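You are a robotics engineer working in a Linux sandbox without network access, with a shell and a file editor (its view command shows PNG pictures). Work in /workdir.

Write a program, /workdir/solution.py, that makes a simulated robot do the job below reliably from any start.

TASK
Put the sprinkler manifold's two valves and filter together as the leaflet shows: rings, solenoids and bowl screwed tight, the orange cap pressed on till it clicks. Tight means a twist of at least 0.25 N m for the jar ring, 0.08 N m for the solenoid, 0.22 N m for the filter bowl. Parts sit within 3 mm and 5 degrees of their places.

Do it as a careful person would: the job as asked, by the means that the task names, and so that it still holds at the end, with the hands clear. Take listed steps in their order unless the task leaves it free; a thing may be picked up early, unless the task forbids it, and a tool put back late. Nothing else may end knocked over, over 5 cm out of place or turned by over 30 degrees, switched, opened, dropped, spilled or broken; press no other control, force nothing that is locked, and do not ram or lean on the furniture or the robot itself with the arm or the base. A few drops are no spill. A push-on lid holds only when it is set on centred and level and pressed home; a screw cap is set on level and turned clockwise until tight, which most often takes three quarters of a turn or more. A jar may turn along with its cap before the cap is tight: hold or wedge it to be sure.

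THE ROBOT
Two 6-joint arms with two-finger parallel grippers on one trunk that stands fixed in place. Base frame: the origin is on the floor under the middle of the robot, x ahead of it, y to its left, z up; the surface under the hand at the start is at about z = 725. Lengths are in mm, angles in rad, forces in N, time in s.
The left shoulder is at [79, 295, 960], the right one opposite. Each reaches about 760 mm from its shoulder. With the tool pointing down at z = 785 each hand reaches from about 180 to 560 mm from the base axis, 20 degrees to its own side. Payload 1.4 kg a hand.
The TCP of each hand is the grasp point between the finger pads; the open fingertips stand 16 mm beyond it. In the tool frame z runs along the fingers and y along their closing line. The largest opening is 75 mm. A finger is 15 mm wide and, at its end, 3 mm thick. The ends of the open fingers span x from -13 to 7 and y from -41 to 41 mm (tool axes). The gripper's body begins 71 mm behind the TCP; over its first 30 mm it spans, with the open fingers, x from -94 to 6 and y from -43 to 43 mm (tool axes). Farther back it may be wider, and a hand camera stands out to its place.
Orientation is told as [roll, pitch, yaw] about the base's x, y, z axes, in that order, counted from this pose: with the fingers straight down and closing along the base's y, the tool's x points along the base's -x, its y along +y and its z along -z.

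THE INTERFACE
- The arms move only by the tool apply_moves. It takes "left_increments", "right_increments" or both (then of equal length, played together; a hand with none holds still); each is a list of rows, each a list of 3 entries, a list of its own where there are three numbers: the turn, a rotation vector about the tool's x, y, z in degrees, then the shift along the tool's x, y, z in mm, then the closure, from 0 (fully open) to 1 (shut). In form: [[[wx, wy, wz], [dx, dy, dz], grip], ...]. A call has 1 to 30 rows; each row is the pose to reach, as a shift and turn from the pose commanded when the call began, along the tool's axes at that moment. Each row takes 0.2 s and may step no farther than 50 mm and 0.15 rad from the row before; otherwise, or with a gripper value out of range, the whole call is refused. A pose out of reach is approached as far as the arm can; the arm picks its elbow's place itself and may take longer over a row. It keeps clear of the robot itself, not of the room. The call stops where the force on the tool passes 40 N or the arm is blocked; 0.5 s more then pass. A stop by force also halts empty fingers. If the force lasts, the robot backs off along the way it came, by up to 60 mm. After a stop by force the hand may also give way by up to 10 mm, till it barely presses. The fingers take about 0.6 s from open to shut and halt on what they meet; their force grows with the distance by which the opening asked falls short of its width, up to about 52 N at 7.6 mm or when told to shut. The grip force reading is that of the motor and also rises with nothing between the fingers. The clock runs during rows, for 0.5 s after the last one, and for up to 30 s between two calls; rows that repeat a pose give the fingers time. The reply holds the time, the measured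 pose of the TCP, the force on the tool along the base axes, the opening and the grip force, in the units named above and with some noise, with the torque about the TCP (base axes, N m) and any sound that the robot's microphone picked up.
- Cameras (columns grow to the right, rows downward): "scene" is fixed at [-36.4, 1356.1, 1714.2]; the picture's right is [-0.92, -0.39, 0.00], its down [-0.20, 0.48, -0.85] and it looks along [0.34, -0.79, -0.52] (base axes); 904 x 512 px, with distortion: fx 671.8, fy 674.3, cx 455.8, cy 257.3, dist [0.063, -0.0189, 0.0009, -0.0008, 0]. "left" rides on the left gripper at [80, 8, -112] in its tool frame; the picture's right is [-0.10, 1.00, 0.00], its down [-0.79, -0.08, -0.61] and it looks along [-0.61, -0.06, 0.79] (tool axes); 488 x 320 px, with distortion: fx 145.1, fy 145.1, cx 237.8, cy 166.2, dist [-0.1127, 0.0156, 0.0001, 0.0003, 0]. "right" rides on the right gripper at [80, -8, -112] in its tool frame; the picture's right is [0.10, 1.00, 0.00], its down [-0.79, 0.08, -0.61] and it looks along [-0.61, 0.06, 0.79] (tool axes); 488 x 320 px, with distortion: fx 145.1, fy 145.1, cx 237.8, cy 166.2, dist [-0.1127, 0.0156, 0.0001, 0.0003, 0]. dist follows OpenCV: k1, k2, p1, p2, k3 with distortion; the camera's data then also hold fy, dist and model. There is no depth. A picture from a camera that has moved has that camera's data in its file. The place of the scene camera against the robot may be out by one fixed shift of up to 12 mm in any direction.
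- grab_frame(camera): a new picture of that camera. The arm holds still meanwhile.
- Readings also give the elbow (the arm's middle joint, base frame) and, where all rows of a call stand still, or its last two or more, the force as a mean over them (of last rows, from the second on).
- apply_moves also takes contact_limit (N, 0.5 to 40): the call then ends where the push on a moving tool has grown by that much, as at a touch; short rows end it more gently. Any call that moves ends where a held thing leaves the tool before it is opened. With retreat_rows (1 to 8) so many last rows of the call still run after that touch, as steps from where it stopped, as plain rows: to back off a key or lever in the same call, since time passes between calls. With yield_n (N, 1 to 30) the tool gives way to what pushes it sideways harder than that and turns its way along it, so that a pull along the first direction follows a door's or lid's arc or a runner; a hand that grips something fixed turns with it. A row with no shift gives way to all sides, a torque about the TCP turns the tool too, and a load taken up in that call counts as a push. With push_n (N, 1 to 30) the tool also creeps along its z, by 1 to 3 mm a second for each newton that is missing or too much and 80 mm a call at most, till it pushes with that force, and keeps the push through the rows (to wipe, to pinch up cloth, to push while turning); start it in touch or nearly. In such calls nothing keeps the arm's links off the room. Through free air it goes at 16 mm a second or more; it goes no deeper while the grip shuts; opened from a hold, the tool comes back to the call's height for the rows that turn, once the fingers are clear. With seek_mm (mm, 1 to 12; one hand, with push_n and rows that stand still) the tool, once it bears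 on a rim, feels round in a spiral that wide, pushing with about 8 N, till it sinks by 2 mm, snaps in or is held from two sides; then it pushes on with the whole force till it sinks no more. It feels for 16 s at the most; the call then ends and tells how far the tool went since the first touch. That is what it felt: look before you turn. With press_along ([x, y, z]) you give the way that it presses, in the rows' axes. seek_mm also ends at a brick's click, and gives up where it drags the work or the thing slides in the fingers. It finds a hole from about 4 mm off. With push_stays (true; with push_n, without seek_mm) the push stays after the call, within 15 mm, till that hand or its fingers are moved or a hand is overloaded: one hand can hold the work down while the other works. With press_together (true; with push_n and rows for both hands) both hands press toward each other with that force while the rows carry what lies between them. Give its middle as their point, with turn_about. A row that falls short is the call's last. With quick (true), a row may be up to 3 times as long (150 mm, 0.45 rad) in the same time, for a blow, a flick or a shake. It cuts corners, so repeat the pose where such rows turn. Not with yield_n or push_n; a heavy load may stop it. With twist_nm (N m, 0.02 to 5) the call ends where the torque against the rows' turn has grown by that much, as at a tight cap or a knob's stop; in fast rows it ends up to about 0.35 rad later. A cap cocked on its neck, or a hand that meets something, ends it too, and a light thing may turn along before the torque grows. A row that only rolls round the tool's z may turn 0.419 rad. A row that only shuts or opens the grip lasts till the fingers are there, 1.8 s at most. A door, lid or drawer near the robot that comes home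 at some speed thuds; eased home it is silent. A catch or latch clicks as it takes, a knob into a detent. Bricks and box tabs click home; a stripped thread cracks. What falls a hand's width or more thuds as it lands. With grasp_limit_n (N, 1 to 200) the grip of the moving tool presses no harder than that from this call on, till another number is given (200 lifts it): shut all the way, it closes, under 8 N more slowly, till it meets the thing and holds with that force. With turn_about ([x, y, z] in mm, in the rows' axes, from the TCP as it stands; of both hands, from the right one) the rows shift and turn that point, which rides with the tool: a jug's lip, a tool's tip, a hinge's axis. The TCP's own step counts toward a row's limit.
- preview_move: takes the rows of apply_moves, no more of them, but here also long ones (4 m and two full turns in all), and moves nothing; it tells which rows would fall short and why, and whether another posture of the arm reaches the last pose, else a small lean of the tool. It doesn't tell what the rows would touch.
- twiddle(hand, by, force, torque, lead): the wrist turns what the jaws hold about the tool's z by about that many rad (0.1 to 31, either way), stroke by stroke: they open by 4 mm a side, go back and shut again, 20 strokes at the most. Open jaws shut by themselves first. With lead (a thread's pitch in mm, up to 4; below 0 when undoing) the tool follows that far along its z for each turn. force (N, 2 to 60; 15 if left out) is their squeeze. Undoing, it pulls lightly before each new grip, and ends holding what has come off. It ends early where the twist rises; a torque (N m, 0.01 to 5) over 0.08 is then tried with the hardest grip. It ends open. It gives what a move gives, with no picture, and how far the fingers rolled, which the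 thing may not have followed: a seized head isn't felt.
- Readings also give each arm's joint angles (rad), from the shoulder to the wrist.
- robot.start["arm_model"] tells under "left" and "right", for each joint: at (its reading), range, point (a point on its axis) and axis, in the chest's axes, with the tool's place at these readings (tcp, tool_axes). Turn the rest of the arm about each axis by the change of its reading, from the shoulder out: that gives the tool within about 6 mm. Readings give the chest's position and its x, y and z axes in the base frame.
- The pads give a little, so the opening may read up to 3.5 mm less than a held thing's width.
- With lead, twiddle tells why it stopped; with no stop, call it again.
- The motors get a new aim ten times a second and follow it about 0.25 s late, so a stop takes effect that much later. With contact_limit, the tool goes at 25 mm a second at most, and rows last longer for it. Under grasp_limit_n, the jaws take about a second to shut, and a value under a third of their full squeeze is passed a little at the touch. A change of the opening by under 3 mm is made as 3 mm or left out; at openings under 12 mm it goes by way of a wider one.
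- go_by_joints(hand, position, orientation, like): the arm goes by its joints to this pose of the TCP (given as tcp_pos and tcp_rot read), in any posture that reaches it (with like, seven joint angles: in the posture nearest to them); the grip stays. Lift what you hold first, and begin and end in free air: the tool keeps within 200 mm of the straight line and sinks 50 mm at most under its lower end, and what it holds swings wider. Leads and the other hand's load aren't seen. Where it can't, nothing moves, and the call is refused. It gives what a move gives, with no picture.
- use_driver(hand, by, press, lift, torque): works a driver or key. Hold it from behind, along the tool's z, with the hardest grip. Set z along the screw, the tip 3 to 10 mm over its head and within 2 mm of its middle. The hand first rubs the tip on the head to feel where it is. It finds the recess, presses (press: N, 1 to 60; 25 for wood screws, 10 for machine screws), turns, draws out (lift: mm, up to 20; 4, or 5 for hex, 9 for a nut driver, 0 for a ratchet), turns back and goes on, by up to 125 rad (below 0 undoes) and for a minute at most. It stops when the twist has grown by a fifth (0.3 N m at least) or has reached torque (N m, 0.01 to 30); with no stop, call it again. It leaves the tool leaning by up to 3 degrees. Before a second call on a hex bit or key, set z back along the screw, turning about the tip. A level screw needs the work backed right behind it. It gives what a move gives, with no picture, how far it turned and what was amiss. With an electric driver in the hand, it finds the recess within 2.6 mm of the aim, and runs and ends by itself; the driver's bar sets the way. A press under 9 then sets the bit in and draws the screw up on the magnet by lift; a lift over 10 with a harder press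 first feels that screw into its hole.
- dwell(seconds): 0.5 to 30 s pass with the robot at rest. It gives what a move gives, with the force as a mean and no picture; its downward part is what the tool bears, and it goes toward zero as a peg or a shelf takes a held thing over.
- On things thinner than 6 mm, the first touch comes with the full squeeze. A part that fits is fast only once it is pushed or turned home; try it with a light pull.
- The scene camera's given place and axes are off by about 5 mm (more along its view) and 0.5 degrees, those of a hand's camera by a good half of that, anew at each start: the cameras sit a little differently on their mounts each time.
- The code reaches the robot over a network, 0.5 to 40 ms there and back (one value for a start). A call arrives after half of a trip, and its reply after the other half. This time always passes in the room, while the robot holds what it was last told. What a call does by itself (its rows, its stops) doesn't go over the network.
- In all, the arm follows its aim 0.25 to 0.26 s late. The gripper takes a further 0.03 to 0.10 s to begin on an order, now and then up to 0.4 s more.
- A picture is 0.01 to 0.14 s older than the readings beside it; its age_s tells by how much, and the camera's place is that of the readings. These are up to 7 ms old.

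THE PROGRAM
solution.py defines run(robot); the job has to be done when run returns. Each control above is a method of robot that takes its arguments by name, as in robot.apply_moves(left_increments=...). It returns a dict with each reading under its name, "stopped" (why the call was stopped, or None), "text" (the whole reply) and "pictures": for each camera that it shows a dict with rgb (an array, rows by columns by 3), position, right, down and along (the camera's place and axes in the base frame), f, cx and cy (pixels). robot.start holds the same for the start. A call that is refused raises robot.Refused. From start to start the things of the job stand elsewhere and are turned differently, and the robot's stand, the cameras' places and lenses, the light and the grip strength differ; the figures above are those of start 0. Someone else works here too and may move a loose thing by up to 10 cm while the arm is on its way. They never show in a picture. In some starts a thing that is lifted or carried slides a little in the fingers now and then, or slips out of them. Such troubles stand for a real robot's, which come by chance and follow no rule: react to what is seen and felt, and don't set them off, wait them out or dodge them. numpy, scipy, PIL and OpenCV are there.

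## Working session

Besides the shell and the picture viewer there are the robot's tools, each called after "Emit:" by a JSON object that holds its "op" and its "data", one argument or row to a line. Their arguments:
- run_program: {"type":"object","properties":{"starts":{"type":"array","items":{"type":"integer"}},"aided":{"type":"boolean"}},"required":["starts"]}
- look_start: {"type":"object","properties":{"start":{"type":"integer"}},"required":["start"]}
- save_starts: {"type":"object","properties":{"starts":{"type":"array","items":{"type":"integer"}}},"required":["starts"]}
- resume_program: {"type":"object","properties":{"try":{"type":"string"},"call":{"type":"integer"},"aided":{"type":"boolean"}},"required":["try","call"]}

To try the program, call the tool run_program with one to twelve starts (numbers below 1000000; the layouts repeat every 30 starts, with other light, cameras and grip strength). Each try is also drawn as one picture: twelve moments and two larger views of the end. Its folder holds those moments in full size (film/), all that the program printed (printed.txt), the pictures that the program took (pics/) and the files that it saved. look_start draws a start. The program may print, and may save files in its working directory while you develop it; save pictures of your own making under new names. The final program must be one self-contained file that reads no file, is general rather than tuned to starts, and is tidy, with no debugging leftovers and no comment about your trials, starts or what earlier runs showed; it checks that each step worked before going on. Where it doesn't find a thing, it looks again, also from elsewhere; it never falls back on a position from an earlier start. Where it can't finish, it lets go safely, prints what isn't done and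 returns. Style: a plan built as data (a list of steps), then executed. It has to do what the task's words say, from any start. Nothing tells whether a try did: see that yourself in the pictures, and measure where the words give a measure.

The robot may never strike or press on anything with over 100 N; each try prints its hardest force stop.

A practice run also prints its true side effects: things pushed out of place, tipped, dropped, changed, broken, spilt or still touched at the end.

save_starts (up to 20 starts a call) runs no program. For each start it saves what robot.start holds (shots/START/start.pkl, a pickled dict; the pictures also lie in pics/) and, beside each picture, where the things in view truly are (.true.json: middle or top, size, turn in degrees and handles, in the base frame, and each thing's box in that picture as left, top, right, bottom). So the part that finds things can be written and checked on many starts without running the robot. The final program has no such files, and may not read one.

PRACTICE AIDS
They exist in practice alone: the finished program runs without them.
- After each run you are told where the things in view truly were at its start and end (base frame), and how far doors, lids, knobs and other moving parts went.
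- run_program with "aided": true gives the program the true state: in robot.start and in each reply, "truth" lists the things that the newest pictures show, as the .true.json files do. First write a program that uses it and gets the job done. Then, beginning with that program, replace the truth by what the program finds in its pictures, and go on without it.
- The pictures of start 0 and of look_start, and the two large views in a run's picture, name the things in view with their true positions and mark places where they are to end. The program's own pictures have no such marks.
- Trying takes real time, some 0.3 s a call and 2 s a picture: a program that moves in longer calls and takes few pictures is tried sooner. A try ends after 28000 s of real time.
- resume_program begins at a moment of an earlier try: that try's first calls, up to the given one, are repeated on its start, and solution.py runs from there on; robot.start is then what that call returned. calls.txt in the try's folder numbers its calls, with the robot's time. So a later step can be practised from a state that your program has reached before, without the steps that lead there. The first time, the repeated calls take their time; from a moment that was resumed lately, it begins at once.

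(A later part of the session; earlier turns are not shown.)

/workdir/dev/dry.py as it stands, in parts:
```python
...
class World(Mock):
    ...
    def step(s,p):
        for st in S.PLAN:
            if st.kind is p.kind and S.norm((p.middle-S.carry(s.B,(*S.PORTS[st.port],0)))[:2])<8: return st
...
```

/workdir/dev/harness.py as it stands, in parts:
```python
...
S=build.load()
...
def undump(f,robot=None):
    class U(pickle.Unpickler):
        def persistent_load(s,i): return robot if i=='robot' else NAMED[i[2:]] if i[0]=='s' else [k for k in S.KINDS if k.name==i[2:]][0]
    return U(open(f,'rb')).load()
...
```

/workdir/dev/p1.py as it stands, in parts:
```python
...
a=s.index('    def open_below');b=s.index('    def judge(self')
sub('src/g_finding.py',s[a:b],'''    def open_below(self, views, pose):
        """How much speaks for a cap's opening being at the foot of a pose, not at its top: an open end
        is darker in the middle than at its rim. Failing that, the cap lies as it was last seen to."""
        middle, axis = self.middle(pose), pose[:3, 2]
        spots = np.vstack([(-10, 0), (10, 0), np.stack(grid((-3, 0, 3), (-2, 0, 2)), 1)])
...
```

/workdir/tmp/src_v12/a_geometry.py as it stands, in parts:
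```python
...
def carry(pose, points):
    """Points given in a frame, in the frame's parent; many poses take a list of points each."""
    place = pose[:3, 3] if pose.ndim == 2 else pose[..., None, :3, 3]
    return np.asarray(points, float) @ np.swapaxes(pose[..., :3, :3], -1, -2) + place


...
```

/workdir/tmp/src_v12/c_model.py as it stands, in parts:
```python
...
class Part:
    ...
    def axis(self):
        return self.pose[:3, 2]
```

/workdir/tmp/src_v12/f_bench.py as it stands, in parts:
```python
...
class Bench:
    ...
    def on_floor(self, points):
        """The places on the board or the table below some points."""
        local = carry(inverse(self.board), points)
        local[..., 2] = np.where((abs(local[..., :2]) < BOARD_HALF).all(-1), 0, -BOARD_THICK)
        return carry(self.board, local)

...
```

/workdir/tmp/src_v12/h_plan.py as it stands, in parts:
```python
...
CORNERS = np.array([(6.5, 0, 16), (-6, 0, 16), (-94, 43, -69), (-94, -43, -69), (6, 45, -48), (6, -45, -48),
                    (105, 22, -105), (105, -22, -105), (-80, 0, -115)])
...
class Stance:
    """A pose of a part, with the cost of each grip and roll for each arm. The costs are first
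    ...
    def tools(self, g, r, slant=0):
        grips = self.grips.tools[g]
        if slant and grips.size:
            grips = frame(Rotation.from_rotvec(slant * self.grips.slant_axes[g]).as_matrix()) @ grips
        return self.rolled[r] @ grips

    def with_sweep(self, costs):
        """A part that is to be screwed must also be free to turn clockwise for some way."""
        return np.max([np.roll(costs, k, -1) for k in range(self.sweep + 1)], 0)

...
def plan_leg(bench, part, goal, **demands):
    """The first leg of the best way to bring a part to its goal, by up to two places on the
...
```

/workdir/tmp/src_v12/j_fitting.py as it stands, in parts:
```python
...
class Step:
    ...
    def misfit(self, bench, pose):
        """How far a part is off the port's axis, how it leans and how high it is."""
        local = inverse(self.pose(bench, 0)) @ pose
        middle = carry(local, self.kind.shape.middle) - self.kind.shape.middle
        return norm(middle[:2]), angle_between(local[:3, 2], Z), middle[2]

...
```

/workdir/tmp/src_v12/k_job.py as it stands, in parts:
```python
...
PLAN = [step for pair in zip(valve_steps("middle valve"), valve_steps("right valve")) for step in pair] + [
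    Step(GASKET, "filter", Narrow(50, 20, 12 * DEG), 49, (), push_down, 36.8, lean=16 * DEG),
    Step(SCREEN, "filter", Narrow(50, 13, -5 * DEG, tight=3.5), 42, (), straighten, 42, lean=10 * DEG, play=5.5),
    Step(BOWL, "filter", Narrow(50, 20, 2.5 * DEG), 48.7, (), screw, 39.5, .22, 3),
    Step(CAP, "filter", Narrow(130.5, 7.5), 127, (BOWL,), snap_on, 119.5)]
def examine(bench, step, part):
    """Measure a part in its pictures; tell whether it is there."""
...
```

```bash
cd /workdir; cat src/e_arm.py | sed -n 1,140p; ls runs/0[23]*/cases/*examine.pkl | wc -l; cat dev/harness.py; cat dev/build.py
```

```text
# ---------------------------------------------------------------- the arms

SIDES = {"left": 1, "right": -1}
FINGERS_DOWN = np.diag([-1., 1, -1])
# Each joint: where it sits on the link before, its axis and its angle at a reading of zero.
LINKS = [((0, 0, 0), Z, 0), ((20, 0, 0), Y, 0), ((0, 0, 264), Y, -np.pi / 2),
         ((245, 0, 60), Y, -np.pi / 2), ((0, 0, -74), X, 0), ((0, 0, 0), Z, 0)]
FLANGE = frame(FINGERS_DOWN, (-44, 0, -166.3))
MASSES = [(1, (0, 0, 132), 1.4), (2, (120, 0, 50), 1.), (3, (20, 0, -50), .45),
          (4, (0, 0, -30), .4), (5, (-5, 0, -80), .7)]
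LOWEST = np.array([-2.5, -1.535, .55, -1.535, -1.535, -2.059])
HIGHEST = np.array([2.5, 2.059, 3.054, 1.535, 1.535, 2.059])
STIFFNESS = np.array([500, 350, 500, 25, 12, 30])      # N m/rad
FULL_OPENING = 75
# A finger along the tool's z: (z, its edge toward -x, its thickness). Its other edge is at x = 6.5.
FINGER = np.array([(-58, -75, 22.6), (-48, -65, 22.6), (-32, -48.5, 15.1), (-12, -30, 6.5),
                   (2, -16.5, 3.9), (16, -6, 2)])
# The fingers' and the motor's outline as the hand's camera sees it: (x, y from the pad, z).
FINGER_OUTLINE = [[(-52.7, 2.5, -36.2), (-34.1, 1.2, -16.2), (-17.8, -.1, .8), (-5.3, -.4, 12.8)],
                  [(7, 1.8, 13.3), (6.9, 3.9, 1.8), (6.7, 6.5, -12.2), (6.5, 15.1, -32.2),
                   (6.5, 22.6, -50.2), (7.9, 22.6, -62.2)]]
MOTOR_OUTLINE = [(-43.4, 28.9, -97.2), (-39.9, 27.9, -132.2)]
FINGER_SHAPES = [Box((-75, 7), (0, 24 * s), (-60, 15), BLACK, slopes=[((-.72, 0, .69), 15.5), ((0, .95 * s, .3), 7)])
                 for s in (1, -1)]
PALM = [(Box((-94, 8), (-48, 48), (-90, -58), BLACK), frame()),
        (Lathe([(0, -270, BLACK), (31, -270), (31, -84), (0, -84)]), shift(-44)),
        (Box((0, 106), (-24, 24), (-160, -118), BLACK), frame())]

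# Balls (x, y, z, radius) at the hand's corners, and the front top edge (x, z) of the trunk's crossbar from a shoulder.
HAND_CORNERS = np.array([(x, y, z, 29) for x, y, z in product((-86, -2), (-40, 40), (-76, -95))]
                        + [(x, y, z, 0) for x, y, z in product((76, 100), (-18, 18), (-110, -134))]
                        + [(0, 39, 15, 11), (0, -39, 15, 11), (-44, 0, -166, 31)])
CROSSBAR = (102, -96)


def link_frames(angles, shoulder):
    """The frames of the six links and of the tool."""
    frames = [shoulder]
    for i, (place, axis, zero) in enumerate(LINKS):
        frames.append(frames[-1] @ frame(turn(axis, angles[..., i] + zero), place))
    return frames[1:] + [frames[-1] @ FLANGE]


def joint_angles(tool, shoulder):
    """The angles that put the tool at a pose; NaN out of reach."""
    wrist = inverse(shoulder) @ tool @ inverse(FLANGE)
    x, y, z = np.moveaxis(wrist[..., :3, 3], -1, 0)
    swing = np.arctan2(y, x)
    rest = turn(Z, -swing) @ wrist[..., :3, :3]
    pitch = np.arctan2(rest[..., 0, 2], rest[..., 2, 2])
    out, up = np.hypot(x, y) - 20 + 74 * np.sin(pitch), z + 74 * np.cos(pitch)
    upper, lower = 264, np.hypot(245, 60)
    cosine = (out ** 2 + up ** 2 - upper ** 2 - lower ** 2) / (2 * upper * lower)
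    bend = np.where(abs(cosine) < 1.05, np.arccos(np.clip(cosine, -1, 1)), np.nan)
    lift = np.arctan2(out, up) - np.arctan2(lower * np.sin(bend), upper + lower * cosine)
    elbow = bend + np.arctan2(60, 245)
    return np.stack([swing, lift, elbow, (pitch - lift - elbow + 2 * np.pi) % (2 * np.pi) - np.pi,
                     np.arcsin(np.clip(-rest[..., 1, 2], -1, 1)),
                     np.arctan2(rest[..., 1, 0], rest[..., 1, 1])], -1)


def gravity_torques(angles):
    frames = link_frames(np.nan_to_num(angles), frame())
    torques = np.zeros(np.shape(angles))
    for link, place, mass in MASSES:
        centre = (frames[link] @ np.r_[place, 1])[..., :3]
        for j in range(1, link + 1):
            lever, axis = centre - frames[j][..., :3, 3], frames[j][..., :3, :3] @ LINKS[j][1]
            torques[..., j] += 9.81e-3 * mass * (lever[..., 0] * axis[..., 1] - lever[..., 1] * axis[..., 0])
    return torques


def slack(angles):
    """The least distance of the joints from their limits and, at 200 mm to the rad, of the hand
    from the trunk; -1 out of reach."""
    beyond = carry(link_frames(angles, frame())[-1], HAND_CORNERS[:, :3])[..., ::2] - CROSSBAR
    room = norm(np.maximum(beyond, 0)) + np.minimum(beyond.max(-1), 0) - HAND_CORNERS[:, 3]
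    return np.nan_to_num(np.concatenate([angles - LOWEST, HIGHEST - angles, room / 200], -1).min(-1), nan=-1)


def tool_pose(place, heading=0., tilt=0.):
    """The fingers point down, then are tilted up toward the heading."""
    return frame(turn(Z, heading) @ turn(Y, -np.asarray(tilt)) @ FINGERS_DOWN, place)


def finger_balls(opening):
    """Balls (x, y, z, radius) that stand for the two fingers."""
    balls = []
    for z in (14.8, 10, 4, -3, -11, -20, -30, -41, -52):
        edge, thick = (np.interp(z, FINGER[:, 0], FINGER[:, i]) for i in (1, 2))
        radius = min(thick / 2, 4)
        count = int((6.5 - edge) / (radius + 5)) + 2
        for x, y in product(np.linspace(edge + radius, 6.5 - radius, count), {radius, thick - radius}):
            balls += [(x, s * (opening / 2 + y), z, radius) for s in (1, -1)]
    return np.array(balls)


def hand_balls(opening):
    """Balls for the fingers, the palm, the motor, the camera and its bracket."""
    palm = np.stack(grid(np.linspace(-86, -2, 7), np.linspace(-40, 40, 6), (-76, -95), [9]), 1)
    motor = np.stack(grid([-44], [0], (-115, -140, -166), [36]), 1)
    camera = np.stack(grid((76, 88, 100), (-18, -6, 6, 18), (-110, -122, -134), [6]), 1)
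    bracket = np.stack(grid((0, 20, 40, 60), [0], [-135], [17]), 1)
    return np.vstack([finger_balls(opening), palm, motor, camera, bracket])


class Calibration:
    """Where a hand's camera truly is, given the joints' readings: a Kalman filter over the errors
    of the shoulder's place, of the joints' zeros, their sag and their play, and of the camera's seat."""
    BASE, ZERO, SAG, PLAY, SEAT = (slice(i, i + 6) for i in range(0, 30, 6))

    def __init__(self, shoulder, mount):
        self.shoulder, self.mount = shoulder, mount
        self.sigma = np.r_[[.8 * DEG] * 3, 18, 18, 5, [1.7 * DEG] * 6, np.array([.01, .3, .3, .6, .6, .6]) * DEG,
                           np.array([.07, .08, .1, .2, .2, .15]) * DEG, [.4 * DEG] * 3, 2, 2, 3.5]
        self.state, self.covariance = np.zeros(30), np.diag(self.sigma ** 2)

    def ends(self, state):
        return self.shoulder @ twist(state[..., self.BASE]), twist(state[..., self.SEAT]) @ self.mount

    def bent(self, angles, state):
        angles = angles + state[..., self.ZERO] + state[..., self.PLAY]
        return angles + state[..., self.SAG] * gravity_torques(angles)

    def camera(self, angles, state=None):
        state = self.state if state is None else state
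        shoulder, seat = self.ends(state)
        return link_frames(self.bent(angles, state), shoulder)[-1] @ seat

    def angles(self, camera):
        """The readings at which the camera is at a pose."""
        shoulder, seat = self.ends(self.state)
        true = joint_angles(camera @ inverse(seat), shoulder)
        return true - self.state[self.ZERO] - self.state[self.PLAY] - self.state[self.SAG] * gravity_torques(true)

    def travel(self, change):
        """What was known of the joints' play fades as they move."""
        kept = np.ones(30)
        kept[self.PLAY] = np.exp(-abs(change) / .05 - norm(change) / .5)
        self.state *= kept
2720
import sys,os,time,pickle,traceback,io,json
os.environ.setdefault('OMP_NUM_THREADS','1')
import numpy as np,cv2
import build
np.set_printoptions(precision=2,suppress=True,linewidth=220)
S=build.load()
class Logged:
    """wraps the robot: counts calls, keeps readings and truth"""
    def __init__(s,robot,n=0):
        s.r=robot;s.start=robot.start;s.Refused=robot.Refused;s.n=n;s.log=[];s.truth=robot.start.get('truth');s.wall=0
    def __getattr__(s,name):
        if name.startswith('__'): raise AttributeError(name)
        f=getattr(s.r,name)
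        def call(**k):
            s.n+=1;t=time.time();r=f(**k);s.wall+=time.time()-t
            if r.get('truth'): s.truth=r['truth']
            s.log.append(dict({a:b for a,b in r.items() if a!='pictures'},n=s.n,call=name,args=k));s.lastpic=r.get('pictures') or getattr(s,'lastpic',None)
            return r
        return call
class P(pickle.Pickler):
    def persistent_id(s,o):
        if isinstance(o,Logged): return 'robot'
        if isinstance(o,S.Kind): return 'k:'+o.name
        if isinstance(o,(S.Lathe,S.Box)) and id(o) in SHAPES: return 's:'+SHAPES[id(o)]
    def reducer_override(s,o):
        if isinstance(o,S.View):
            d=dict(o.__dict__,colours=None);d['image']=cv2.imencode('.png',np.clip(o.image*.8+.5,0,255).astype(np.uint8))[1]
            return mkview,(d,)
        return NotImplemented
def mkview(d):
    v=S.View.__new__(S.View);v.__dict__.update(d);v.image=cv2.imdecode(d['image'],-1).astype(np.float32)/.8;return v
def named():
    d={'k'+k.name:k.shape for k in S.KINDS};d['link']=S.LINK
    d.update({f'f{i}':x for i,x in enumerate(S.FINGER_SHAPES)});d.update({f'p{i}':x[0] for i,x in enumerate(S.PALM)});return d
NAMED=named();SHAPES={id(v):k for k,v in NAMED.items()}
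def dump(o,f): P(open(f,'wb')).dump(o)
def undump(f,robot=None):
    class U(pickle.Unpickler):
        def persistent_load(s,i): return robot if i=='robot' else NAMED[i[2:]] if i[0]=='s' else [k for k in S.KINDS if k.name==i[2:]][0]
    return U(open(f,'rb')).load()
def gam(im,g=.7): return (255*(np.clip(im,0,255)/255.)**g).astype(np.uint8)
def closeup(v,c,half,px=300,bodies=(),others=None):
    o=v.eye;z=S.unit(np.array(c)-o);x=S.unit(np.cross(z,S.Z+1e-3));y=np.cross(z,x);d=S.norm(c-o)
    g=(np.arange(px)-px/2+.5)*half*2/px;Xs=c+g[None,:,None]*x+g[:,None,None]*y
    im=gam(cv2.remap(v.image,v.project(Xs).astype(np.float32),None,cv2.INTER_CUBIC))
    for k,(sh,M) in enumerate(bodies):
        Pn=S.carry(M,sh.outline(S.carry(S.inverse(M),o))[0]);vis=S.cast(list(bodies),o,S.unit(Pn-o))[0]>S.norm(Pn-o)-1
        q=Pn[vis]-o;u=np.c_[q@x,q@y]/(q@z)[:,None]*d*px/2/half+px/2-.5
        for a in u[(abs(u)<2000).all(1)]: cv2.circle(im,tuple(np.round(a*16).astype(int)),10,[(0,255,0),(255,0,255),(0,255,255)][min(k,2)],-1,cv2.LINE_AA,4)
    return im
def overlay(v,bodies,s=2):
    im=cv2.resize(gam(v.image),None,fx=s,fy=s,interpolation=cv2.INTER_CUBIC)
    for sh,M in bodies:
        Pn=S.carry(M,sh.outline(S.carry(S.inverse(M),v.eye))[0]);vis=S.cast(list(bodies),v.eye,S.unit(Pn-v.eye))[0]>S.norm(Pn-v.eye)-1
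        u=v.project(Pn[vis])
        for a in u[v.shows(u)]: cv2.circle(im,tuple(np.round(((a+.5)*s-.5)*16).astype(int)),9,(0,255,0),-1,cv2.LINE_AA,4)
    return np.ascontiguousarray(im[::-1,::-1])
def sheet(ims,cols,name,labels=None):
    ims=[np.ascontiguousarray(i).copy() for i in ims]
    if labels is not None:
        for i,l in zip(ims,labels): cv2.putText(i,str(l),(3,14),0,.45,(255,255,255),3);cv2.putText(i,str(l),(3,14),0,.45,(200,0,0),1)
    while len(ims)%cols: ims.append(ims[0]*0)
    cv2.imwrite(name if '/' in name or name.endswith('g') else f'/workdir/tmp/{name}.png',np.vstack([np.hstack(ims[k:k+cols]) for k in range(0,len(ims),cols)])[...,::-1])
TW=np.array([57.3]*3+[1]*3)
def begin(robot,n=0):
    R=Logged(robot,n);out=open('trace.txt','w');t0=time.time();R.views=[]
    def note(*a): print(R.n,*[np.round(x,2) if isinstance(x,(float,np.ndarray,np.floating)) else x for x in a],file=out,flush=True)
    def seen_by(b,arm,v,L):
        v.n=R.n;v.hand=arm.hand;R.views.append(dict(n=R.n,hand=arm.hand,angles=arm.readings,pose=v.pose,hands=list(v.hands),gain=v.image[::40,::40].mean((0,1)),trusted=v.trusted,manifold=b.manifold))
        note('look',arm.hand,'share',L['share'],'fits',len(L['fits']),'step',S.untwist(v.pose@S.inverse(L['expected']),L['arm'].pose[:3,3])*TW,'man',S.untwist(b.manifold@S.inverse(b.board),b.board[:3,3])[2:5]*TW[2:5])
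    S.note=note;S.seen_by=seen_by;R.note=note;R.t0=t0
    return R
def end(R,b=None):
    R.note('wall',round(time.time()-R.t0),'robot',round(R.wall),'cpu',round(time.process_time()))
    dump(dict(bench=b,views=R.views,log=R.log),'end.pkl')
def truth_of(i):
    T={}
    for c in ['scene','left','right']:
        for t in json.load(open(f'/workdir/shots/{i%30}/pics/000_{c}.true.json'))['things']:
            if 'size' in t: T[(t['name'],tuple(t['centre']))]=t
    return list(T.values())
KIND={k.name:k for k in S.KINDS};KIND['flush cap']=S.CAP
def true_pose(t):
    """truth gives no heading for the axis of a lying part: yaw is that of its x or y axis"""
    k=KIND[t['name']];c=np.array(t['centre'],float);h=np.radians(t['yaw']);tl=np.radians(t['tilt'])
    L=54 if k is S.SOLENOID else k.length
    return [S.frame(S.turn(S.Z,h+d)@S.turn(S.Y,tl),c)@S.shift(z=-L/2) for d in (np.arange(24)*np.pi/12 if 3<t['tilt']<177 else [0])]
def seed_parts(b,views,truth):
    T={(t['name'],tuple(t['centre'])):t for t in truth if 'size' in t and t['name'] in KIND}
    g=[t for t in T.values() if t['name']=='gasket'][0]['centre'];b.W=b.board@S.inverse(S.shift(g[0]+8,g[1]+212,737))
    for t in T.values():
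        k=KIND[t['name']];c=S.carry(b.W,t['centre']);V=sorted([v for v in views if v.shows(v.project(c),8)],key=lambda v:S.norm(v.eye-c))[:5];best=[]
        for M in true_pose(t):
            M=b.W@M
            if views:
                m,_,sh=S.fit_bodies(V,[(k.shape,M)],b.all_but(),c,S.spread(.03 if t['tilt']%180 else 1e-4,(.7,.7,.3)),(3,));best.append((sh,m@M))
            else: best.append((np.random.rand(),M))
        b.parts.append(S.Part(k,max(best,key=lambda a:a[0])[1],views=V))
    b.surveyed=True
"""python build.py  -> writes solution.py (final, debug lines stripped) ; load() -> module with debug lines"""
import glob,sys,types,re
def source(debug):
    parts=[open(f).read() for f in sorted(glob.glob('/workdir/src/[a-z]_*.py'))]
    s='\n\n'.join(parts)
    return s if debug else ''.join(l for l in s.splitlines(True) if not l.rstrip().endswith('#dbg'))
def load():
    m=types.ModuleType('sol');sys.modules['sol']=m
    m.note=lambda *a:None;m.seen_by=lambda *a:None;m.mark=lambda *a:None;m.state=lambda *a:None;m.sounds=lambda *a:None;m.found=lambda *a:None;m.troubled=lambda *a:None
    for f in sorted(glob.glob('/workdir/src/[a-z]_*.py')): exec(compile(open(f).read(),f,'exec'),m.__dict__)
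    return m
if __name__=='__main__': open('/workdir/solution.py','w').write(source(False))
```

```bash
cd /workdir; cat src/g_finding.py | sed -n 1,308p
```

```text
# ---------------------------------------------------------------- finding parts

TONES = np.array([[1 / 3, .707, .408], [1 / 3, 0, -.816], [1 / 3, -.707, .408]], np.float32)
TINT = np.float32([-.1, .16, -.02])         # what the wood's glow does to the tones of a flank
SEARCHED = ((-340, 235), (-385, 370))       # in the board's frame


def tones(colours):
    """Brightness and two axes of hue; light and shade change only the first."""
    return np.log(np.maximum(colours, 0).astype(np.float32) + 12) @ TONES


def bell(offsets, sigma):
    return np.exp((offsets / np.float32(sigma)) ** 2 @ np.float32([-.5] * 3))


def blurred(image, width):
    return cv2.GaussianBlur(image, None, width)


class Evidence:
    """What a picture shows beyond the bare bench."""

    def __init__(self, view, bench, sought):
        self.view, self.seen = view, tones(view.image)
        self.rays = view.rays(view.pixels(2))
        depth, colours, owners = (self.image(a) for a in cast(
            placed(bench.board, TABLE) + bench.fixture(*sought), view.eye, self.rays))
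        self.depth, self.weight = np.minimum(depth, 1e4), np.isfinite(colours[..., 0]).astype(np.float32)
        seen, bare = cv2.resize(self.seen, None, None, .5, .5, cv2.INTER_AREA), tones(np.nan_to_num(colours))
        # The table's and the board's own tones follow the picture, with its blotches and soft shadows.
        close = (depth < 500) & (self.weight > 0)
        for owner in (0, 1):
            area = (owners == owner)[..., None].astype(np.float32)
            if (close & (owners == owner)).any():
                bare += area * np.median((seen - bare)[close & (owners == owner)], 0)
            for width, sigma in ((10, (.35, .04, .035)), (5, (.2, .035, .03)), (2.5, (.1, .03, .025))):
                alike = area * bell(seen - bare, sigma)[..., None]
                bare += area * blurred(alike * (seen - bare), width) / (blurred(alike, width)[..., None] + .03)
        bare, built = blurred(self.enlarged(bare), .7), cv2.dilate(np.float32(owners > 1), np.ones((3, 3)))
        steep = np.hypot(*np.gradient(bare, axis=(0, 1))) * 1.2
        sigma = steep + np.float32([.07, .03, .025]) + self.enlarged(built)[..., None] * np.float32([.25, .04, .03])
        offsets = self.seen - bare
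        shadow = bell(offsets + np.float32(.2 * X), sigma * np.float32([3, 1.5, 1.5]))
        self.bare = (bell(offsets, sigma) + .02 * shadow) / sigma.prod(-1)
        even = np.exp(-(cv2.dilate(norm(steep), np.ones((5, 5))) / .05) ** 2)
        self.mirrored = .3 * even * bell(offsets + np.float32(.3 * X), (.17, .07, .05))
        self.weight *= 1 - .5 * built
        self.cover(view.hands + bench.scenery(*sought)[1:] + placed(bench.board, SURROUNDINGS))

    def image(self, values):
        return values.reshape(*self.view.size // 2, *values.shape[1:]).swapaxes(0, 1).astype(np.float32)

    def enlarged(self, image):
        return cv2.resize(image.astype(np.float32), tuple(self.view.size))

    def cover(self, bodies):
        """Known things hide what is behind them, and their own pixels tell nothing more."""
        depth = cv2.erode(self.image(cast(bodies, self.view.eye, self.rays)[0]), np.ones((3, 3)))
        self.weight[depth < self.depth + 10] = 0
        self.depth = np.minimum(self.depth, depth)

    def maps(self, colours):
        """How much each pixel speaks for each colour, from -1 to 1; the last map is for their absence."""
        maps = []
        for colour in colours:
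            mirror = np.isnan(colour[0])
            tone = tones(np.array(STEEL if mirror else colour) * .85)
            vivid = norm(tone[1:])
            hue = turn(X, np.arctan2(tone[2], tone[1])).astype(np.float32)
            offsets, sigma = self.seen - tone * np.float32([1, .88, .88]), (.3, .05 + .22 * vivid, .04 + .05 * vivid)
            odds = (500 * bell(offsets @ hue, sigma) + 250 * bell((offsets - TINT) @ hue, sigma) + 3) / (self.bare + 8)
            odds = odds + .6 * np.array_equal(colour, MESH)     # it can hardly be told from wood
            maps.append(np.log(odds + mirror * (12 + 2000 * self.mirrored) / (self.bare + 8) ** .6))
        best = np.maximum(np.max(maps, 0), 0)
        maps = np.tanh(np.float32(maps + [-best]) / 3) - np.float32([.12 * np.minimum(best - m, best) for m in maps] + [0 * best])
        return maps * self.enlarged(self.weight)


class Sprites:
    """Evenly spread points of a shape's visible surface, for each angle between its axis and the
    line of sight. Every third point lies just outside the outline."""
    STEP = 10 * DEG

    def __init__(self, shape):
        self.colours = np.array(list({str(colour): colour for colour in shape.colours}.values()))
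        size, rows = shape.radius + 7, []
        plane = (np.arange(6000)[:, None] * [.754878, .56984] % 1 * 2 - 1) * size
        for camera in turn(Y, np.arange(19) * self.STEP):
            eye, rays = 250 * camera[:, 2], unit(np.insert(plane, 2, -250, 1) @ camera.T)
            depth, colours, _ = shape.cast(eye + shape.middle, rays)
            hit = np.isfinite(depth)
            halo = abs(KDTree(plane[hit]).query(plane)[0] - 5) < 2
            some = np.c_[np.flatnonzero(hit)[:128].reshape(-1, 2), np.flatnonzero(halo)[:64]].ravel()
            paints = norm(np.nan_to_num(colours[some, None]) - np.nan_to_num(self.colours)).argmin(1)
            rows.append((eye + rays[some] * np.where(hit, depth, 250)[some, None],
                         np.where(hit[some], paints, len(self.colours)), hit.mean() * 4 * size ** 2))
        self.points, paints, self.areas = (np.array(column) for column in zip(*rows))
        # A polished flank mirrors the floor when it stands and the lamps when it lies.
        self.paints = np.array([np.where(np.isnan(np.r_[self.colours[:, 0], 0])[paints], 0, paints), paints])

    @staticmethod
    @cache
    def of(kind):
        return Sprites(kind.shape)


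@dataclass
class Find:
    kind: Kind
    pose: np.ndarray
    area: float             # of it that the pictures show
    quality: float          # the mean evidence of the colours there
    share: float            # of the outline that meets an edge
    ease: float             # how readily a part would stay in that pose

    @property
    def worth(self):
        return self.area * (self.quality + .12) * self.share ** 2 * self.ease

    @property
    def likely(self):
        return self.quality > min(.07, .54 - self.share) and self.share > self.kind.outline


class Finder:
    """Looks for one kind of part in some pictures."""

    def __init__(self, bench, kind, pictures, sought=()):
        self.bench, self.kind, self.sprites, self.others = bench, kind, Sprites.of(kind), bench.all_but(*sought)
        self.levels = level_poses(kind)
        self.last_axis = sum(((.3 if part.seated else .001) * part.axis for part in sought), np.zeros(3))
        self.maps = [(picture, picture.maps(self.sprites.colours)) for picture in pictures]

    def middle(self, pose):
        return carry(pose, self.kind.shape.middle)

    def nearest(self, point):
        """The pictures that show a point best, with their maps."""
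        def distance(picture):
            pixel, far = picture.view.project(point), norm(point - picture.view.eye)
            free = picture.view.shows(pixel) and picture.view.sample(pixel / 2, picture.depth) > far - 30
            return far + 1e3 * (not free)
        return sorted(self.maps, key=lambda pair: distance(pair[0]))[:5]

    def weigh(self, maps, poses, count):
        """The evidence for each pose, and the area that it comes from."""
        middles, axes = poses[:, :3] @ np.r_[self.kind.shape.middle, 1], poses[:, :3, 2]
        upright, total, area = (abs(axes[:, 2]) > .8).astype(int), 0, 0
        for picture, stack in maps:
            view = picture.view
            sight = unit(view.eye - middles)
            k = np.round(angle_between(sight, axes) / Sprites.STEP).astype(int)
            aside = unit(np.cross(axes, sight))
            points = middles[:, None] + self.sprites.points[k, :count] @ np.stack([np.cross(aside, axes), aside, axes], 1)
            pixels = view.project(points)
            halved = pixels / 2 - .25
            shown = view.shows(pixels) & (view.sample(halved, picture.depth) > norm(points - view.eye) - 6)
            pixels[..., 1] += self.sprites.paints[upright, k, :count] * stack.shape[1]
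            size = 1.5 * self.sprites.areas[k] * (200 / norm(view.eye - middles)) ** 2
            total = total + size * (shown * view.sample(pixels, stack.reshape(-1, stack.shape[2]))).mean(1)
            area = area + size / 1.5 * (shown * view.sample(halved, picture.weight)).mean(1)
        return total, area

    def spots(self, count):
        """The places on the floor above which the pictures agree most on the part's colours."""
        cell = np.clip(self.kind.radius / 2, 2.5, 6)
        xs, ys = (np.arange(*span, cell) for span in SEARCHED)
        floor = self.bench.on_floor(carry(self.bench.board, np.stack(grid(xs, ys, [0]), 1)))
        top = self.bench.on_top(floor)
        floor = np.where(top[:, 2:] > floor[:, 2:] + 15, top, floor)
        points = floor + np.linspace(3, max(self.kind.length - 1, 11), 4)[:, None, None] * Z
        total, weight = np.zeros(points.shape[:2]), np.full(points.shape[:2], .3)
        for picture, stack in self.maps:
            view = picture.view
            far = norm(points - view.eye)
            near = far < 480
            pixels = view.project(points[near])
            counts = view.shows(pixels) * (view.sample(pixels / 2, picture.depth) > far[near] - 6) * (200 / far[near]) ** 2
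            total[near] += counts * view.sample(pixels, stack[:-1].max(0))
            weight[near] += counts
        worth = (np.maximum(total / weight, 0) ** 2).sum(0).reshape(len(xs), -1)
        worth = (blurred(worth, .6 * self.kind.radius / cell) - .7 * blurred(worth, 2 * self.kind.radius / cell)).ravel()
        for _ in range(count):
            spot = floor[worth.argmax()]
            worth[norm((floor - spot)[:, :2]) < .8 * self.kind.shape.radius] = -np.inf
            yield spot

    def refine(self, maps, pose, doubt):
        middle = self.middle(pose)
        x, _ = search(lambda xs: self.weigh(maps, twist(xs, middle) @ pose, 75)[0], np.zeros(6), doubt, 6, 96,
                      self.bench.random)
        return twist(x, middle) @ pose

    def ease(self, pose):
        """1 on the level floor, less if it leans on something or on nothing, 0 inside something."""
        points = carry(pose, part_balls(self.kind)[:, :3])
        floors = self.bench.on_floor(points)[:, 2]
        tilt, height = angle_between(pose[:3, 2], Z), pose[2, 3] - floors[0]
        if np.ptp(floors) < 1 and any(abs(angle_between(rest[:3, 2], Z) - tilt) < 2 * DEG and abs(rest[2, 3] - height) < 1
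                                      for rest in self.levels):
            return 1
        room = gaps(self.others, points, 1)
        leans = np.ptp(floors) > 1 or (room[points[:, 2] > floors + 4.5] < 2.5).any()
        return 0 if room.min() < -4 else (.85 if leans else .55) * np.exp(-(min(room.min(), 0) / 3) ** 2)

    def open_below(self, views, pose):
        """How much speaks for a cap's opening being at the foot of a pose, not at its top: an open end
        is darker in the middle than at its rim. Failing that, the cap lies as it was last seen to."""
        middle, axis = self.middle(pose), pose[:3, 2]
        spots = np.vstack([(-10, 0), (10, 0), np.stack(grid((-3, 0, 3), (-2, 0, 2)), 1)])
        evidence = self.last_axis @ axis
        for view in views:
            sight = unit(view.eye - middle)
            facing, aside = sight @ axis, unit(np.cross(axis, sight))
            end = middle + np.sign(facing) * self.kind.length / 2 * axis
            pixels = view.project(end + spots @ [aside, np.cross(aside, axis)])
            if abs(facing) > .22 and view.shows(pixels).all():
                red = view.sample(pixels)[:, 0]
                evidence += facing * abs(facing) * np.clip(np.median(red[2:]) / (red[:2].mean() + 1) - .9, -.15, .15)
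        return evidence

    def judge(self, pose, doubt=None):
        """Lay a pose on the pictures' edges and weigh it. A pose that comes with its doubt is an expected one."""
        maps, ease, expected = self.nearest(self.middle(pose)), 1.1, doubt is not None
        if not expected:
            ease = self.ease(pose)
            doubt = spread((1e-4, 1e-4, 3 * DEG), (1.5, 1.5, .2)) if ease == 1 else spread(3 * DEG, 1.5)
        views = [picture.view for picture, _ in maps]
        motion, _, share = fit_bodies(views, [(self.kind.shape, pose)], self.others,
                                      self.middle(pose), doubt, (3, 2) if len(maps) > 2 else (5, 3))
        poses = np.array([motion @ pose, turned_over(self.kind, motion @ pose)])
        scores, areas = self.weigh(maps, poses, 192)
        if self.kind.reversible:
            k = poses[:, 2, 2].argmax()
        elif self.kind is CAP and not expected:
            k = int(self.open_below(views, poses[0]) < 0)
        else:
            # Where the outline is the same either way up, the colours have to tell.
            k = 0 if expected or any(radius < self.kind.radius for radius, *_ in self.kind.shape.drums) else scores.argmax()
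        quality, goodwill = scores[k] / (areas[k] + .2 * self.sprites.areas.mean()), self.bench.goodwill * (not expected)
        return Find(self.kind, poses[k], areas[k], quality + goodwill, share + goodwill, ease)

    def judge_best(self, maps, poses):
        scores, areas = self.weigh(maps, np.array(poses), 192)
        scores *= [self.ease(pose) > 0 for pose in poses]
        return [self.judge(pose) for pose, score, area in zip(poses, scores, areas)
                if score > max(.7 * scores.max(), .06 * area)]

    def rests(self, spot):
        """The ways to rest near a spot, with their scores."""
        kind, steps = self.kind, np.linspace(-.8, .8, 9) * self.kind.shape.radius
        rests = self.levels[:2] + [frame(turn(Z, heading)) @ pose for pose in self.levels[2:] for heading in ROLLS[::3]]
        places = self.bench.on_floor(spot + np.stack(grid(steps, steps, [0]), 1))
        raised = self.bench.on_top(places)
        places = np.vstack([places, raised[raised[:, 2] > places[:, 2] + 1]])
        poses = moved(np.array(rests)[:, None], places).reshape(-1, 4, 4)
        return poses, self.weigh(self.nearest(spot + kind.shape.middle), poses, 30)[0]

    def best_of(self, poses, scores):
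        """The finds that can be made of some rough poses, lying level or leaning on something."""
        kind, maps, guesses = self.kind, self.nearest(self.middle(poses[scores.argmax()])), []
        slide = spread(0, (1 - Z) * kind.shape.radius / 6)
        for _ in range(4):
            pose = poses[scores.argmax()]
            cosines = poses[:, :3, 2] @ pose[:3, 2]
            scores = np.where((abs(cosines) if kind.reversible else cosines) > .77, -np.inf, scores)
            pose = self.refine(maps, pose, spread((0, 0, 12 * DEG), 0) + slide)
            guesses += [pose, self.refine(maps, pose, spread(12 * DEG, (2.5, 2.5, 4)) + slide)]
        return self.judge_best(maps, guesses)

    def around(self, pose):
        """The finds at and near a pose."""
        maps = self.nearest(self.middle(pose))
        strays = [self.refine(maps, pose, spread(turns * DEG, shifts)) for turns, shifts in ((5, 2), (12, 4), (25, 6))]
        return [self.judge(pose)] + self.judge_best(maps, strays) + self.best_of(*self.rests(self.middle(pose)))

    def anywhere(self, count):
        """The finds at the likeliest places."""
        places, finds = [], []
        for poses, scores in sorted(map(self.rests, self.spots(36)), key=lambda pair: -pair[1].max()):
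            place = self.middle(poses[scores.argmax()])
            if len(places) < count and scores.max() > 0 and all(norm(place - p) > 1.5 * self.kind.radius for p in places):
                places.append(place)
                finds += self.best_of(poses, scores)
        return finds


def take_stock(bench, views, kinds, refuted=()):
    """List the parts that are missing and that the pictures show, but not at places where they were sought in vain."""
    pictures = [Evidence(view, bench, ()) for view in views]
    for kind in kinds:
        finds = Finder(bench, kind, pictures).anywhere(bench.missing(kind) + 4) if bench.missing(kind) else []
        for find in sorted(finds, key=lambda find: -find.worth):
            part = Part(kind, find.pose)
            taken = [p.middle for p in (*bench.parts, *refuted) if p.kind is kind]
            if find.likely and bench.missing(kind) and all(norm(part.middle - p) > 1.5 * kind.radius for p in taken):
                bench.parts.append(part)
                found(bench, part, find, views, "stock")  #dbg
                for picture in pictures:
                    picture.cover([part.body])


def search_bench(bench, refuted=()):
    """Survey the bench and list all loose parts anew."""
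    views = bench.survey()
    bench.parts, bench.surveyed = [part for part in bench.parts if part.port], True
    take_stock(bench, views, KINDS, refuted)
```

```bash
cd /workdir/dev; ls ../runs/0[23]*/cases/*examine.pkl | awk -F/ '{print $3}' | sort | uniq -c; grep -n "def found" -A16 *.py | head -60; nproc; grep -n "167" ../runs/040_start167/printed.txt | head; tail -20 ../runs/040_start167/printed.txt; cat ../runs/039_start167/printed.txt
```

```text
     37 021_start0
     30 021_start11
     13 021_start2
     14 021_start20
     14 021_start3
     11 021_start4
     43 021_start7
     38 021_start8
     41 023_start0
     28 023_start1
     54 023_start10
     51 023_start14
     38 023_start16
     42 023_start2
     45 023_start21
     38 023_start25
     27 023_start26
     41 023_start27
     53 023_start3
     46 023_start4
     47 024_start30
     28 024_start31
     11 024_start35
     67 024_start37
     46 024_start38
     44 024_start40
     21 024_start42
     35 024_start46
     48 024_start53
     46 024_start55
     28 024_start56
      7 024_start58
      4 025_start31
     46 026_start61
     44 026_start65
     49 026_start66
     50 026_start69
     39 026_start72
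     45 026_start73
     42 026_start75
     45 026_start76
     42 026_start77
     45 026_start78
     77 026_start86
     39 026_start88
     56 027_start100
     63 027_start104
     46 027_start109
     13 027_start110
     43 027_start112
     45 027_start114
     40 027_start116
     46 027_start118
     45 027_start119
     51 027_start93
     44 027_start97
     60 027_start99
      2 028_start104
      4 028_start110
      2 028_start12
      2 028_start14
      5 028_start16
      2 028_start21
      2 028_start27
      2 028_start3
      5 028_start46
      4 028_start5
      5 028_start76
      2 028_start9
     10 030_start10
     10 030_start100
     12 030_start104
     11 030_start110
      9 030_start120
      9 030_start134
      9 030_start14
      9 030_start143
     10 030_start3
     10 030_start5
      9 030_start53
     16 030_start7
      7 033_start100
     10 033_start104
      6 033_start110
      6 033_start12
      6 033_start120
      6 033_start134
      6 033_start143
      7 033_start17
      7 033_start3
      9 033_start5
      6 033_start53
      8 033_start7
      7 035_start100
      6 035_start104
      6 035_start120
      6 035_start13
      6 035_start143
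      6 035_start15
      6 035_start17
      6 035_start18
      6 035_start21
      6 035_start5
      6 035_start53
      9 035_start7
     22 038_start0
     25 038_start12
      7 038_start13
      6 038_start15
      7 038_start17
      9 038_start18
      7 038_start21
     22 038_start27
      7 038_start29
      8 038_start3
      7 038_start5
     21 038_start6
job.py:15:    def found(b,part,find,views,what,others=(),step=None):
job.py-16-        p=S.Part(part.kind,find.pose) if find else part;t=truth(b,p);m=S.carry(S.inverse(b.board),p.middle)
job.py-17-        s=f"{what} {p.kind.name} ({m[0]:.0f},{m[1]:.0f},{m[2]:.1f}) t{np.degrees(S.angle_between(p.axis,S.Z)):.0f}"
job.py-18-        if find: s+=f" q{find.quality:.2f} sh{find.share:.2f} e{find.ease:.2f}"
job.py-19-        if what=='reach': s+=f" rival{max([o.worth for o in others if o.likely],default=0)/max(find.worth,1e-3):.1f} d{S.norm(p.middle-part.middle):.1f}"
job.py-20-        if t: e=p.middle-t['at'];s+=f" TRUE t{t['tilt']} err({e[0]:.1f},{e[1]:.1f},{e[2]:.1f})"
job.py-21-        R.note(s)
job.py-22-        if what in('examine','reach','screw'): dump(dict(b=b,part=part,views=views,truth=t,step=R.step,n=R.n,g=R.g,best=p.pose),f'cases/{R.n:04d}_{what}.pkl')
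job.py-23-    def state(b,arm,step,what):
job.py-24-        M=S.inverse(step.pose(b,0))@arm.pose@arm.hold
job.py-25-        R.note(what,np.r_[M[:3,3],np.degrees(M[:2,2])],'lag',arm.aim[:3,3]-arm.pose[:3,3],*sounds(arm))
job.py-26-    def mark(b,part,views):
job.py-27-        t=truth(b,part)
job.py-28-        if t: R.note('held err',part.middle-t['at'],'tilt',round(np.degrees(S.angle_between(part.axis,S.Z))),t['tilt'])
job.py-29-        dump(dict(b=b,part=part,views=views,truth=t,step=R.step,n=R.n,g=R.g,best=part.pose),f'cases/{R.n:04d}_hold.pkl')
job.py-30-    def troubled(b,step,e):
job.py-31-        R.note('TROUBLE',step.kind.name,repr(e),'<'.join(f.name for f in traceback.extract_tb(e.__traceback__)[:0:-1]))
--
t80.py:6:    def found(b,part,best,views,what,finds=(),step=None):
t80.py-7-        for x in sorted(finds,key=lambda x:-x.worth)[:6]:
t80.py-8-            q=S.Part(part.kind,x.pose);print('  ',np.round(q.middle-t['at'],1),'t%.0f'%np.degrees(S.angle_between(q.axis,S.Z)),'a%.0f q%.2f sh%.2f e%.2f w%.1f'%(x.area,x.quality,x.share,x.ease,x.worth),x.likely)
t80.py-9-    S.found=found;p.views=c['views'];print(f,'TRUE t',t['tilt']);S.examine(b,step,p)
t80.py-10-for a in sys.argv[1:]:
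t80.py-11-    r,n=a.split(':');show(f'../runs/{r.split("_")[0].zfill(3)}_start{r.split("_")[1]}/cases/{int(n):04d}_examine.pkl')
2
right_moment: [0.78, 0.41, 0.19]
right_opening: 38.0
right_gripper_force: 0.1
right_joint angles: [0.51, 0.642, 0.0, 2.583, -0.127, 2.264, -2.019]
right_elbow: [216.1, -212.8, 1171.0]
right joints allow a turn about the tool's z of: [4.363, 0.0]
chest position: [-0.1, 0.2, 960.0]
chest axes: [[1.0, 0.0, 0.0001], [0.0, 1.0, -0.0001], [-0.0001, 0.0001, 1.0]]
stops so far: 1, the hardest at 46 N
stopped in row 5 (right hand): the force on the tool passed its limit at 46 N (the readings are from after the stop); the commanded pose is now the measured one
pose [ 338.8 -301.4  747.6] [ 0.34 -0.54 -0.77] [0.8, 0.0, -3.3] [0.03, -0.06, 0.01]
[('solenoid', [581.0, -100.0, 848.0]), ('solenoid', [349.0, -313.0, 738.0])]
0 [ 338.7 -299.1  753. ] cmd [ 338.73 -299.48  753.29] F [ 1.2 -0.6 -3.5] M [0.03 0.02 0.01] corner [[1.0, -6.0, -16.0], [-116.0, 44.0, 8.0], [-62.0, 107.0, -13.0]] None
1 [ 338.5 -297.2  758.4] cmd [ 338.65 -297.57  758.97] F [ 0.4 -0.5 -3.1] M [0.04 0.01 0.02] corner [[1.0, -6.0, -16.0], [-116.0, 44.0, 8.0], [-62.0, 107.0, -13.0]] None
2 [ 339.  -297.8  756.5] cmd [ 338.69 -298.52  756.13] F [-0.6  0.   2.6] M [-0.03  0.    0.02] corner [[1.0, -6.0, -16.0], [-116.0, 44.0, 8.0], [-61.0, 107.0, -13.0]] None
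3 [ 338.7 -299.2  753.6] cmd [ 338.73 -299.48  753.29] F [0.2 1.1 1.8] M [-0.02  0.01 -0.01] corner [[1.0, -6.0, -16.0], [-116.0, 44.0, 8.0], [-61.0, 107.0, -13.0]] None
4 [ 338.4 -300.2  750.8] cmd [ 338.76 -300.44  750.44] F [-0.9  0.5  2.8] M [ 0.    0.05 -0.03] corner [[1.0, -6.0, -16.0], [-116.0, 44.0, 8.0], [-61.0, 107.0, -13.0]] None
5 [ 338.5 -301.   748.3] cmd [ 338.8 -301.4  747.6] F [0.6 0.6 1. ] M [ 0.01  0.   -0.03] corner [[1.0, -6.0, -16.0], [-116.0, 44.0, 8.0], [-61.0, 107.0, -13.0]] None
6 [ 338.5 -302.2  746.4] cmd [ 338.84 -302.36  744.76] F [-2.6  1.4 14.2] M [1.55 0.87 0.31] corner [[1.0, -6.0, -16.0], [-116.0, 44.0, 7.0], [-61.0, 107.0, -13.0]] None
7 [ 338.3 -302.5  745.9] cmd [ 338.87 -303.32  741.91] F [-6.8  0.2 33.2] M [3.62 1.91 0.77] corner [[1.0, -6.0, -16.0], [-116.0, 45.0, 7.0], [-61.0, 108.0, -13.0]] None
solenoid, right valve: the hand was stopped
solenoid, right valve: the hand was stopped
The valves and the filter are put together.
```

```bash
cd /workdir/dev; ls -t t1*.py | head -12; cat t107.py; echo ------; cat t106.py; echo -----; cat t105.py
```

```text
t108.py
t107.py
t106.py
t105.py
t104.py
t103.py
t102.py
t101.py
t100.py
t19.py
t18.py
t17.py
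from harness import *
import glob
D='/workdir/runs/039_start167';G=[int(l.split()[0]) for l in open(D+'/calls.txt') if 'grab_frame' in l]
F=[f for n,f in sorted((int(os.path.basename(f).split('_')[0]),f) for f in glob.glob(D+'/pics/*.png')) if n]
def cam(f):
    j=json.load(open(f[:-3]+'json'));return S.frame(np.array([j['right'],j['down'],j['along']]).T,j['position'])
mount=S.frame(np.array([[.10,1,0],[-.79,.08,-.61],[-.61,.06,.79]]).T,(80,-8,-112))
u,_,v=np.linalg.svd(mount[:3,:3]);mount[:3,:3]=u@v
sh=S.shift(60,-300,960)
for g,f in zip(G,F):
    if g in(675,685,695,699):
        T=cam(f)@S.inverse(mount);a=S.joint_angles(T,sh)
        print(g,os.path.basename(f),'tcp',T[:3,3],'z',T[:3,2],'y',T[:3,1],'x',T[:3,0],'angles',a,'slack',S.slack(a))
        print('   corners z rel tcp',(S.carry(T,S.CORNERS)-T[:3,3])[:,2])
        print('   links',[np.round(fr[:3,3]) for fr in S.link_frames(a,sh)])
------
from harness import *
import glob,sys
n=0
for f in sorted(glob.glob('../runs/0[23]*/cases/*examine.pkl')):
    try: c=undump(f)
    except Exception as e: continue
    part,b=c['part'],c['b']
    if not part.seated: continue
    n+=1
    far=S.norm(S.Part(part.kind,c['best']).middle-part.middle)
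    if far<25: continue
    steps=[s for s in S.PLAN if s.kind is part.kind];step=min(steps,key=lambda s:s.misfit(b,part.pose)[0]);t=c['truth']
    part.views=c['views'];b.__dict__.setdefault('goodwill',0)
    try: ok=S.examine(b,step,part)
    except Exception as e: print(f,repr(e));continue
    tm=None if not t else np.round(S.carry(S.inverse(step.pose(b,0)),t['at']),0)
    print(f[8:],part.kind.name,'old far',round(far),'new',ok,np.round(step.misfit(b,part.pose),1),step.is_placed(b,part),'truth',tm,t and t['tilt'],flush=True)
print(n)
-----
from harness import *
import sys
d=sys.argv[1];ims=[]
for f in sys.argv[2:]:
    c=undump(f'../runs/{d}/cases/{f}.pkl');b=c['b'];part=c['part'];step=(S.PLAN[:12:2]+S.PLAN[14:])[c['step']] if d.startswith('038') else S.PLAN[c['step']]
    print(f,'prior',step.misfit(b,part.pose),part.seated,part.handled,len(c['views']))
    for v in c['views']:
        ims+=[closeup(v,step.pose(b,95)[:3,3],90,420),closeup(v,step.pose(b,95)[:3,3],90,420,[(part.kind.shape,step.pose(b,88.3))])]
    F=S.Finder(b,part.kind,[S.Evidence(v,b,(part,)) for v in c['views']],(part,))
    for x in F.around(part.pose): print(' around',np.round(step.misfit(b,x.pose),1),round(x.quality,2),round(x.share,2),round(x.worth,3),x.likely)
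    for h in np.arange(step.home or step.rest,step.rest+4,3):
        x=F.judge(step.pose(b,h),S.spread(2.5*S.DEG,(.8,.8,1.5)));print(' seat',h,np.round(step.misfit(b,x.pose),1),round(x.quality,2),round(x.share,2),round(x.worth,3),x.likely)
sheet(ims,2 if len(ims)<3 else 4,'/workdir/tmp/a.jpg')
```

```bash
cd /workdir/dev; cat > t109.py <<'EOF'
from harness import *
import glob,sys
k0=int(sys.argv[1])
old=S.Stance.check
def make(m,w):
    def check(self,a,g):
        old(self,a,g)
        rolls=np.flatnonzero(np.isfinite(self.costs[a,g]))
        if len(rolls):
            c=S.carry(self.tools(g,rolls),S.CORNERS[2:4]);above=(c-self.bench.on_floor(c))[...,2].min(1)
            self.costs[a,g,rolls]+=np.maximum(m-above,0)*w
            self.least[a,g]=self.with_sweep(self.costs[a,g]).min()
    return check
plan=[None]
S.note=lambda *a: plan.__setitem__(0,a[2]) if a[0]=='plan' else None
def low(b,T):
    c=S.carry(T,S.CORNERS[2:4]);return (c-b.on_floor(c))[...,2].min()
fs=sorted(glob.glob('../runs/02[67]*/cases/*examine.pkl'))
for f in fs[k0::2]:
    try: c=undump(f)
    except Exception as e: continue
    part,b=c['part'],c['b'];part.pose=c['best'];step=S.PLAN[c['step']]
    if step.kind is not part.kind or step.misfit(b,part.pose)[0]<30: continue
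    if part.axis[2]>.9 and np.random.rand()<.8: continue
    b.__dict__.setdefault('goodwill',0)
    out=[]
    for chk in (old,make(10,.5)):
        S.Stance.check=chk;part.pose=c['best'];t=time.process_time()
        try: leg=step.plan_leg(b,part)
        except Exception as e: out.append(repr(e));break
        if leg is None: out.append('None');break
        lo=min(low(b,leg.take),low(b,leg.put))
        out.append(f"low {low(b,leg.take):.0f}/{low(b,leg.put):.0f} legs {[(p[0][0],p[1]) for p in plan[0]]} {time.process_time()-t:.1f}s")
        if lo>10: break
    print(f[8:-12],part.kind.name,round(part.axis[2],1),' => '.join(out),flush=True)
EOF
(timeout 540 python t109.py 0 > ../tmp/t109_0.txt 2>&1 &) ; timeout 540 python t109.py 1 > ../tmp/t109_1.txt 2>&1; sleep 2; cat ../tmp/t109_?.txt | wc -l; grep -h "=>" ../tmp/t109_?.txt; grep -hc None ../tmp/t109_?.txt; head -5 ../tmp/t109_0.txt
```

```text
240
026_start73/cases/1089 filter bowl -0.1 low 9/214 legs [('l', 55)] 1.5s => low 20/212 legs [('l', 60)] 1.5s
026_start77/cases/0659 solenoid 0.0 low 3/257 legs [('r', 45)] 1.2s => low 14/259 legs [('r', 50)] 1.6s
027_start100/cases/1246 orange cap -0.0 low 6/261 legs [('r', 50)] 1.3s => low 58/240 legs [('l', 80)] 1.3s
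027_start114/cases/1081 filter bowl -0.1 low 9/214 legs [('l', 55)] 1.4s => low 19/212 legs [('l', 60)] 1.4s
026_start73/cases/0742 solenoid 0.0 low 134/9 legs [('r', -40), ('r', 40)] 4.5s => low 134/21 legs [('r', -40), ('r', 40)] 4.4s
026_start77/cases/0649 solenoid 0.0 low 8/248 legs [('r', 50)] 0.5s => low 8/248 legs [('r', 50)] 1.2s
25
33
026_start61/cases/0037 diaphragm 1.0 low 144/179 legs [('r', 55)] 1.1s
026_start61/cases/0419 jar ring 1.0 low 135/183 legs [('r', 50)] 1.6s
026_start61/cases/0737 solenoid -0.0 low 35/232 legs [('r', 60)] 0.9s
026_start61/cases/1025 filter screen 1.0 low 155/197 legs [('r', 55)] 1.3s
026_start61/cases/1057 filter bowl -0.1 low 100/123 legs [('r', 110), ('l', 60)] 8.2s
```

```bash
cd /workdir; cmp solution.py tmp/clean_v12.py && echo same; diff -rq src tmp/src_v12 && echo src same; grep -h None tmp/t109_?.txt | awk '{$1="";print}' | sort | uniq -c | sort -rn; pgrep -af t109
```

```text
same
src same
     23  bonnet -0.2 None
      8  bonnet -0.5 None
      7  gasket 1.0 None
      5  filter screen 0.0 None
      4  filter screen 0.1 None
      4  filter bowl -0.1 None
      2  spring 0.0 None
      1  spring 0.1 None
      1  jar ring 0.0 None
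      1  filter screen 0.3 None
      1  filter screen 0.2 None
      1  bonnet -0.8 None
```

```bash
cd /workdir; grep -h None tmp/t109_?.txt | sort | awk '{print $1,$2,$3,$4,$5}' | column -c 200
```

```text
bash: column: command not found
```

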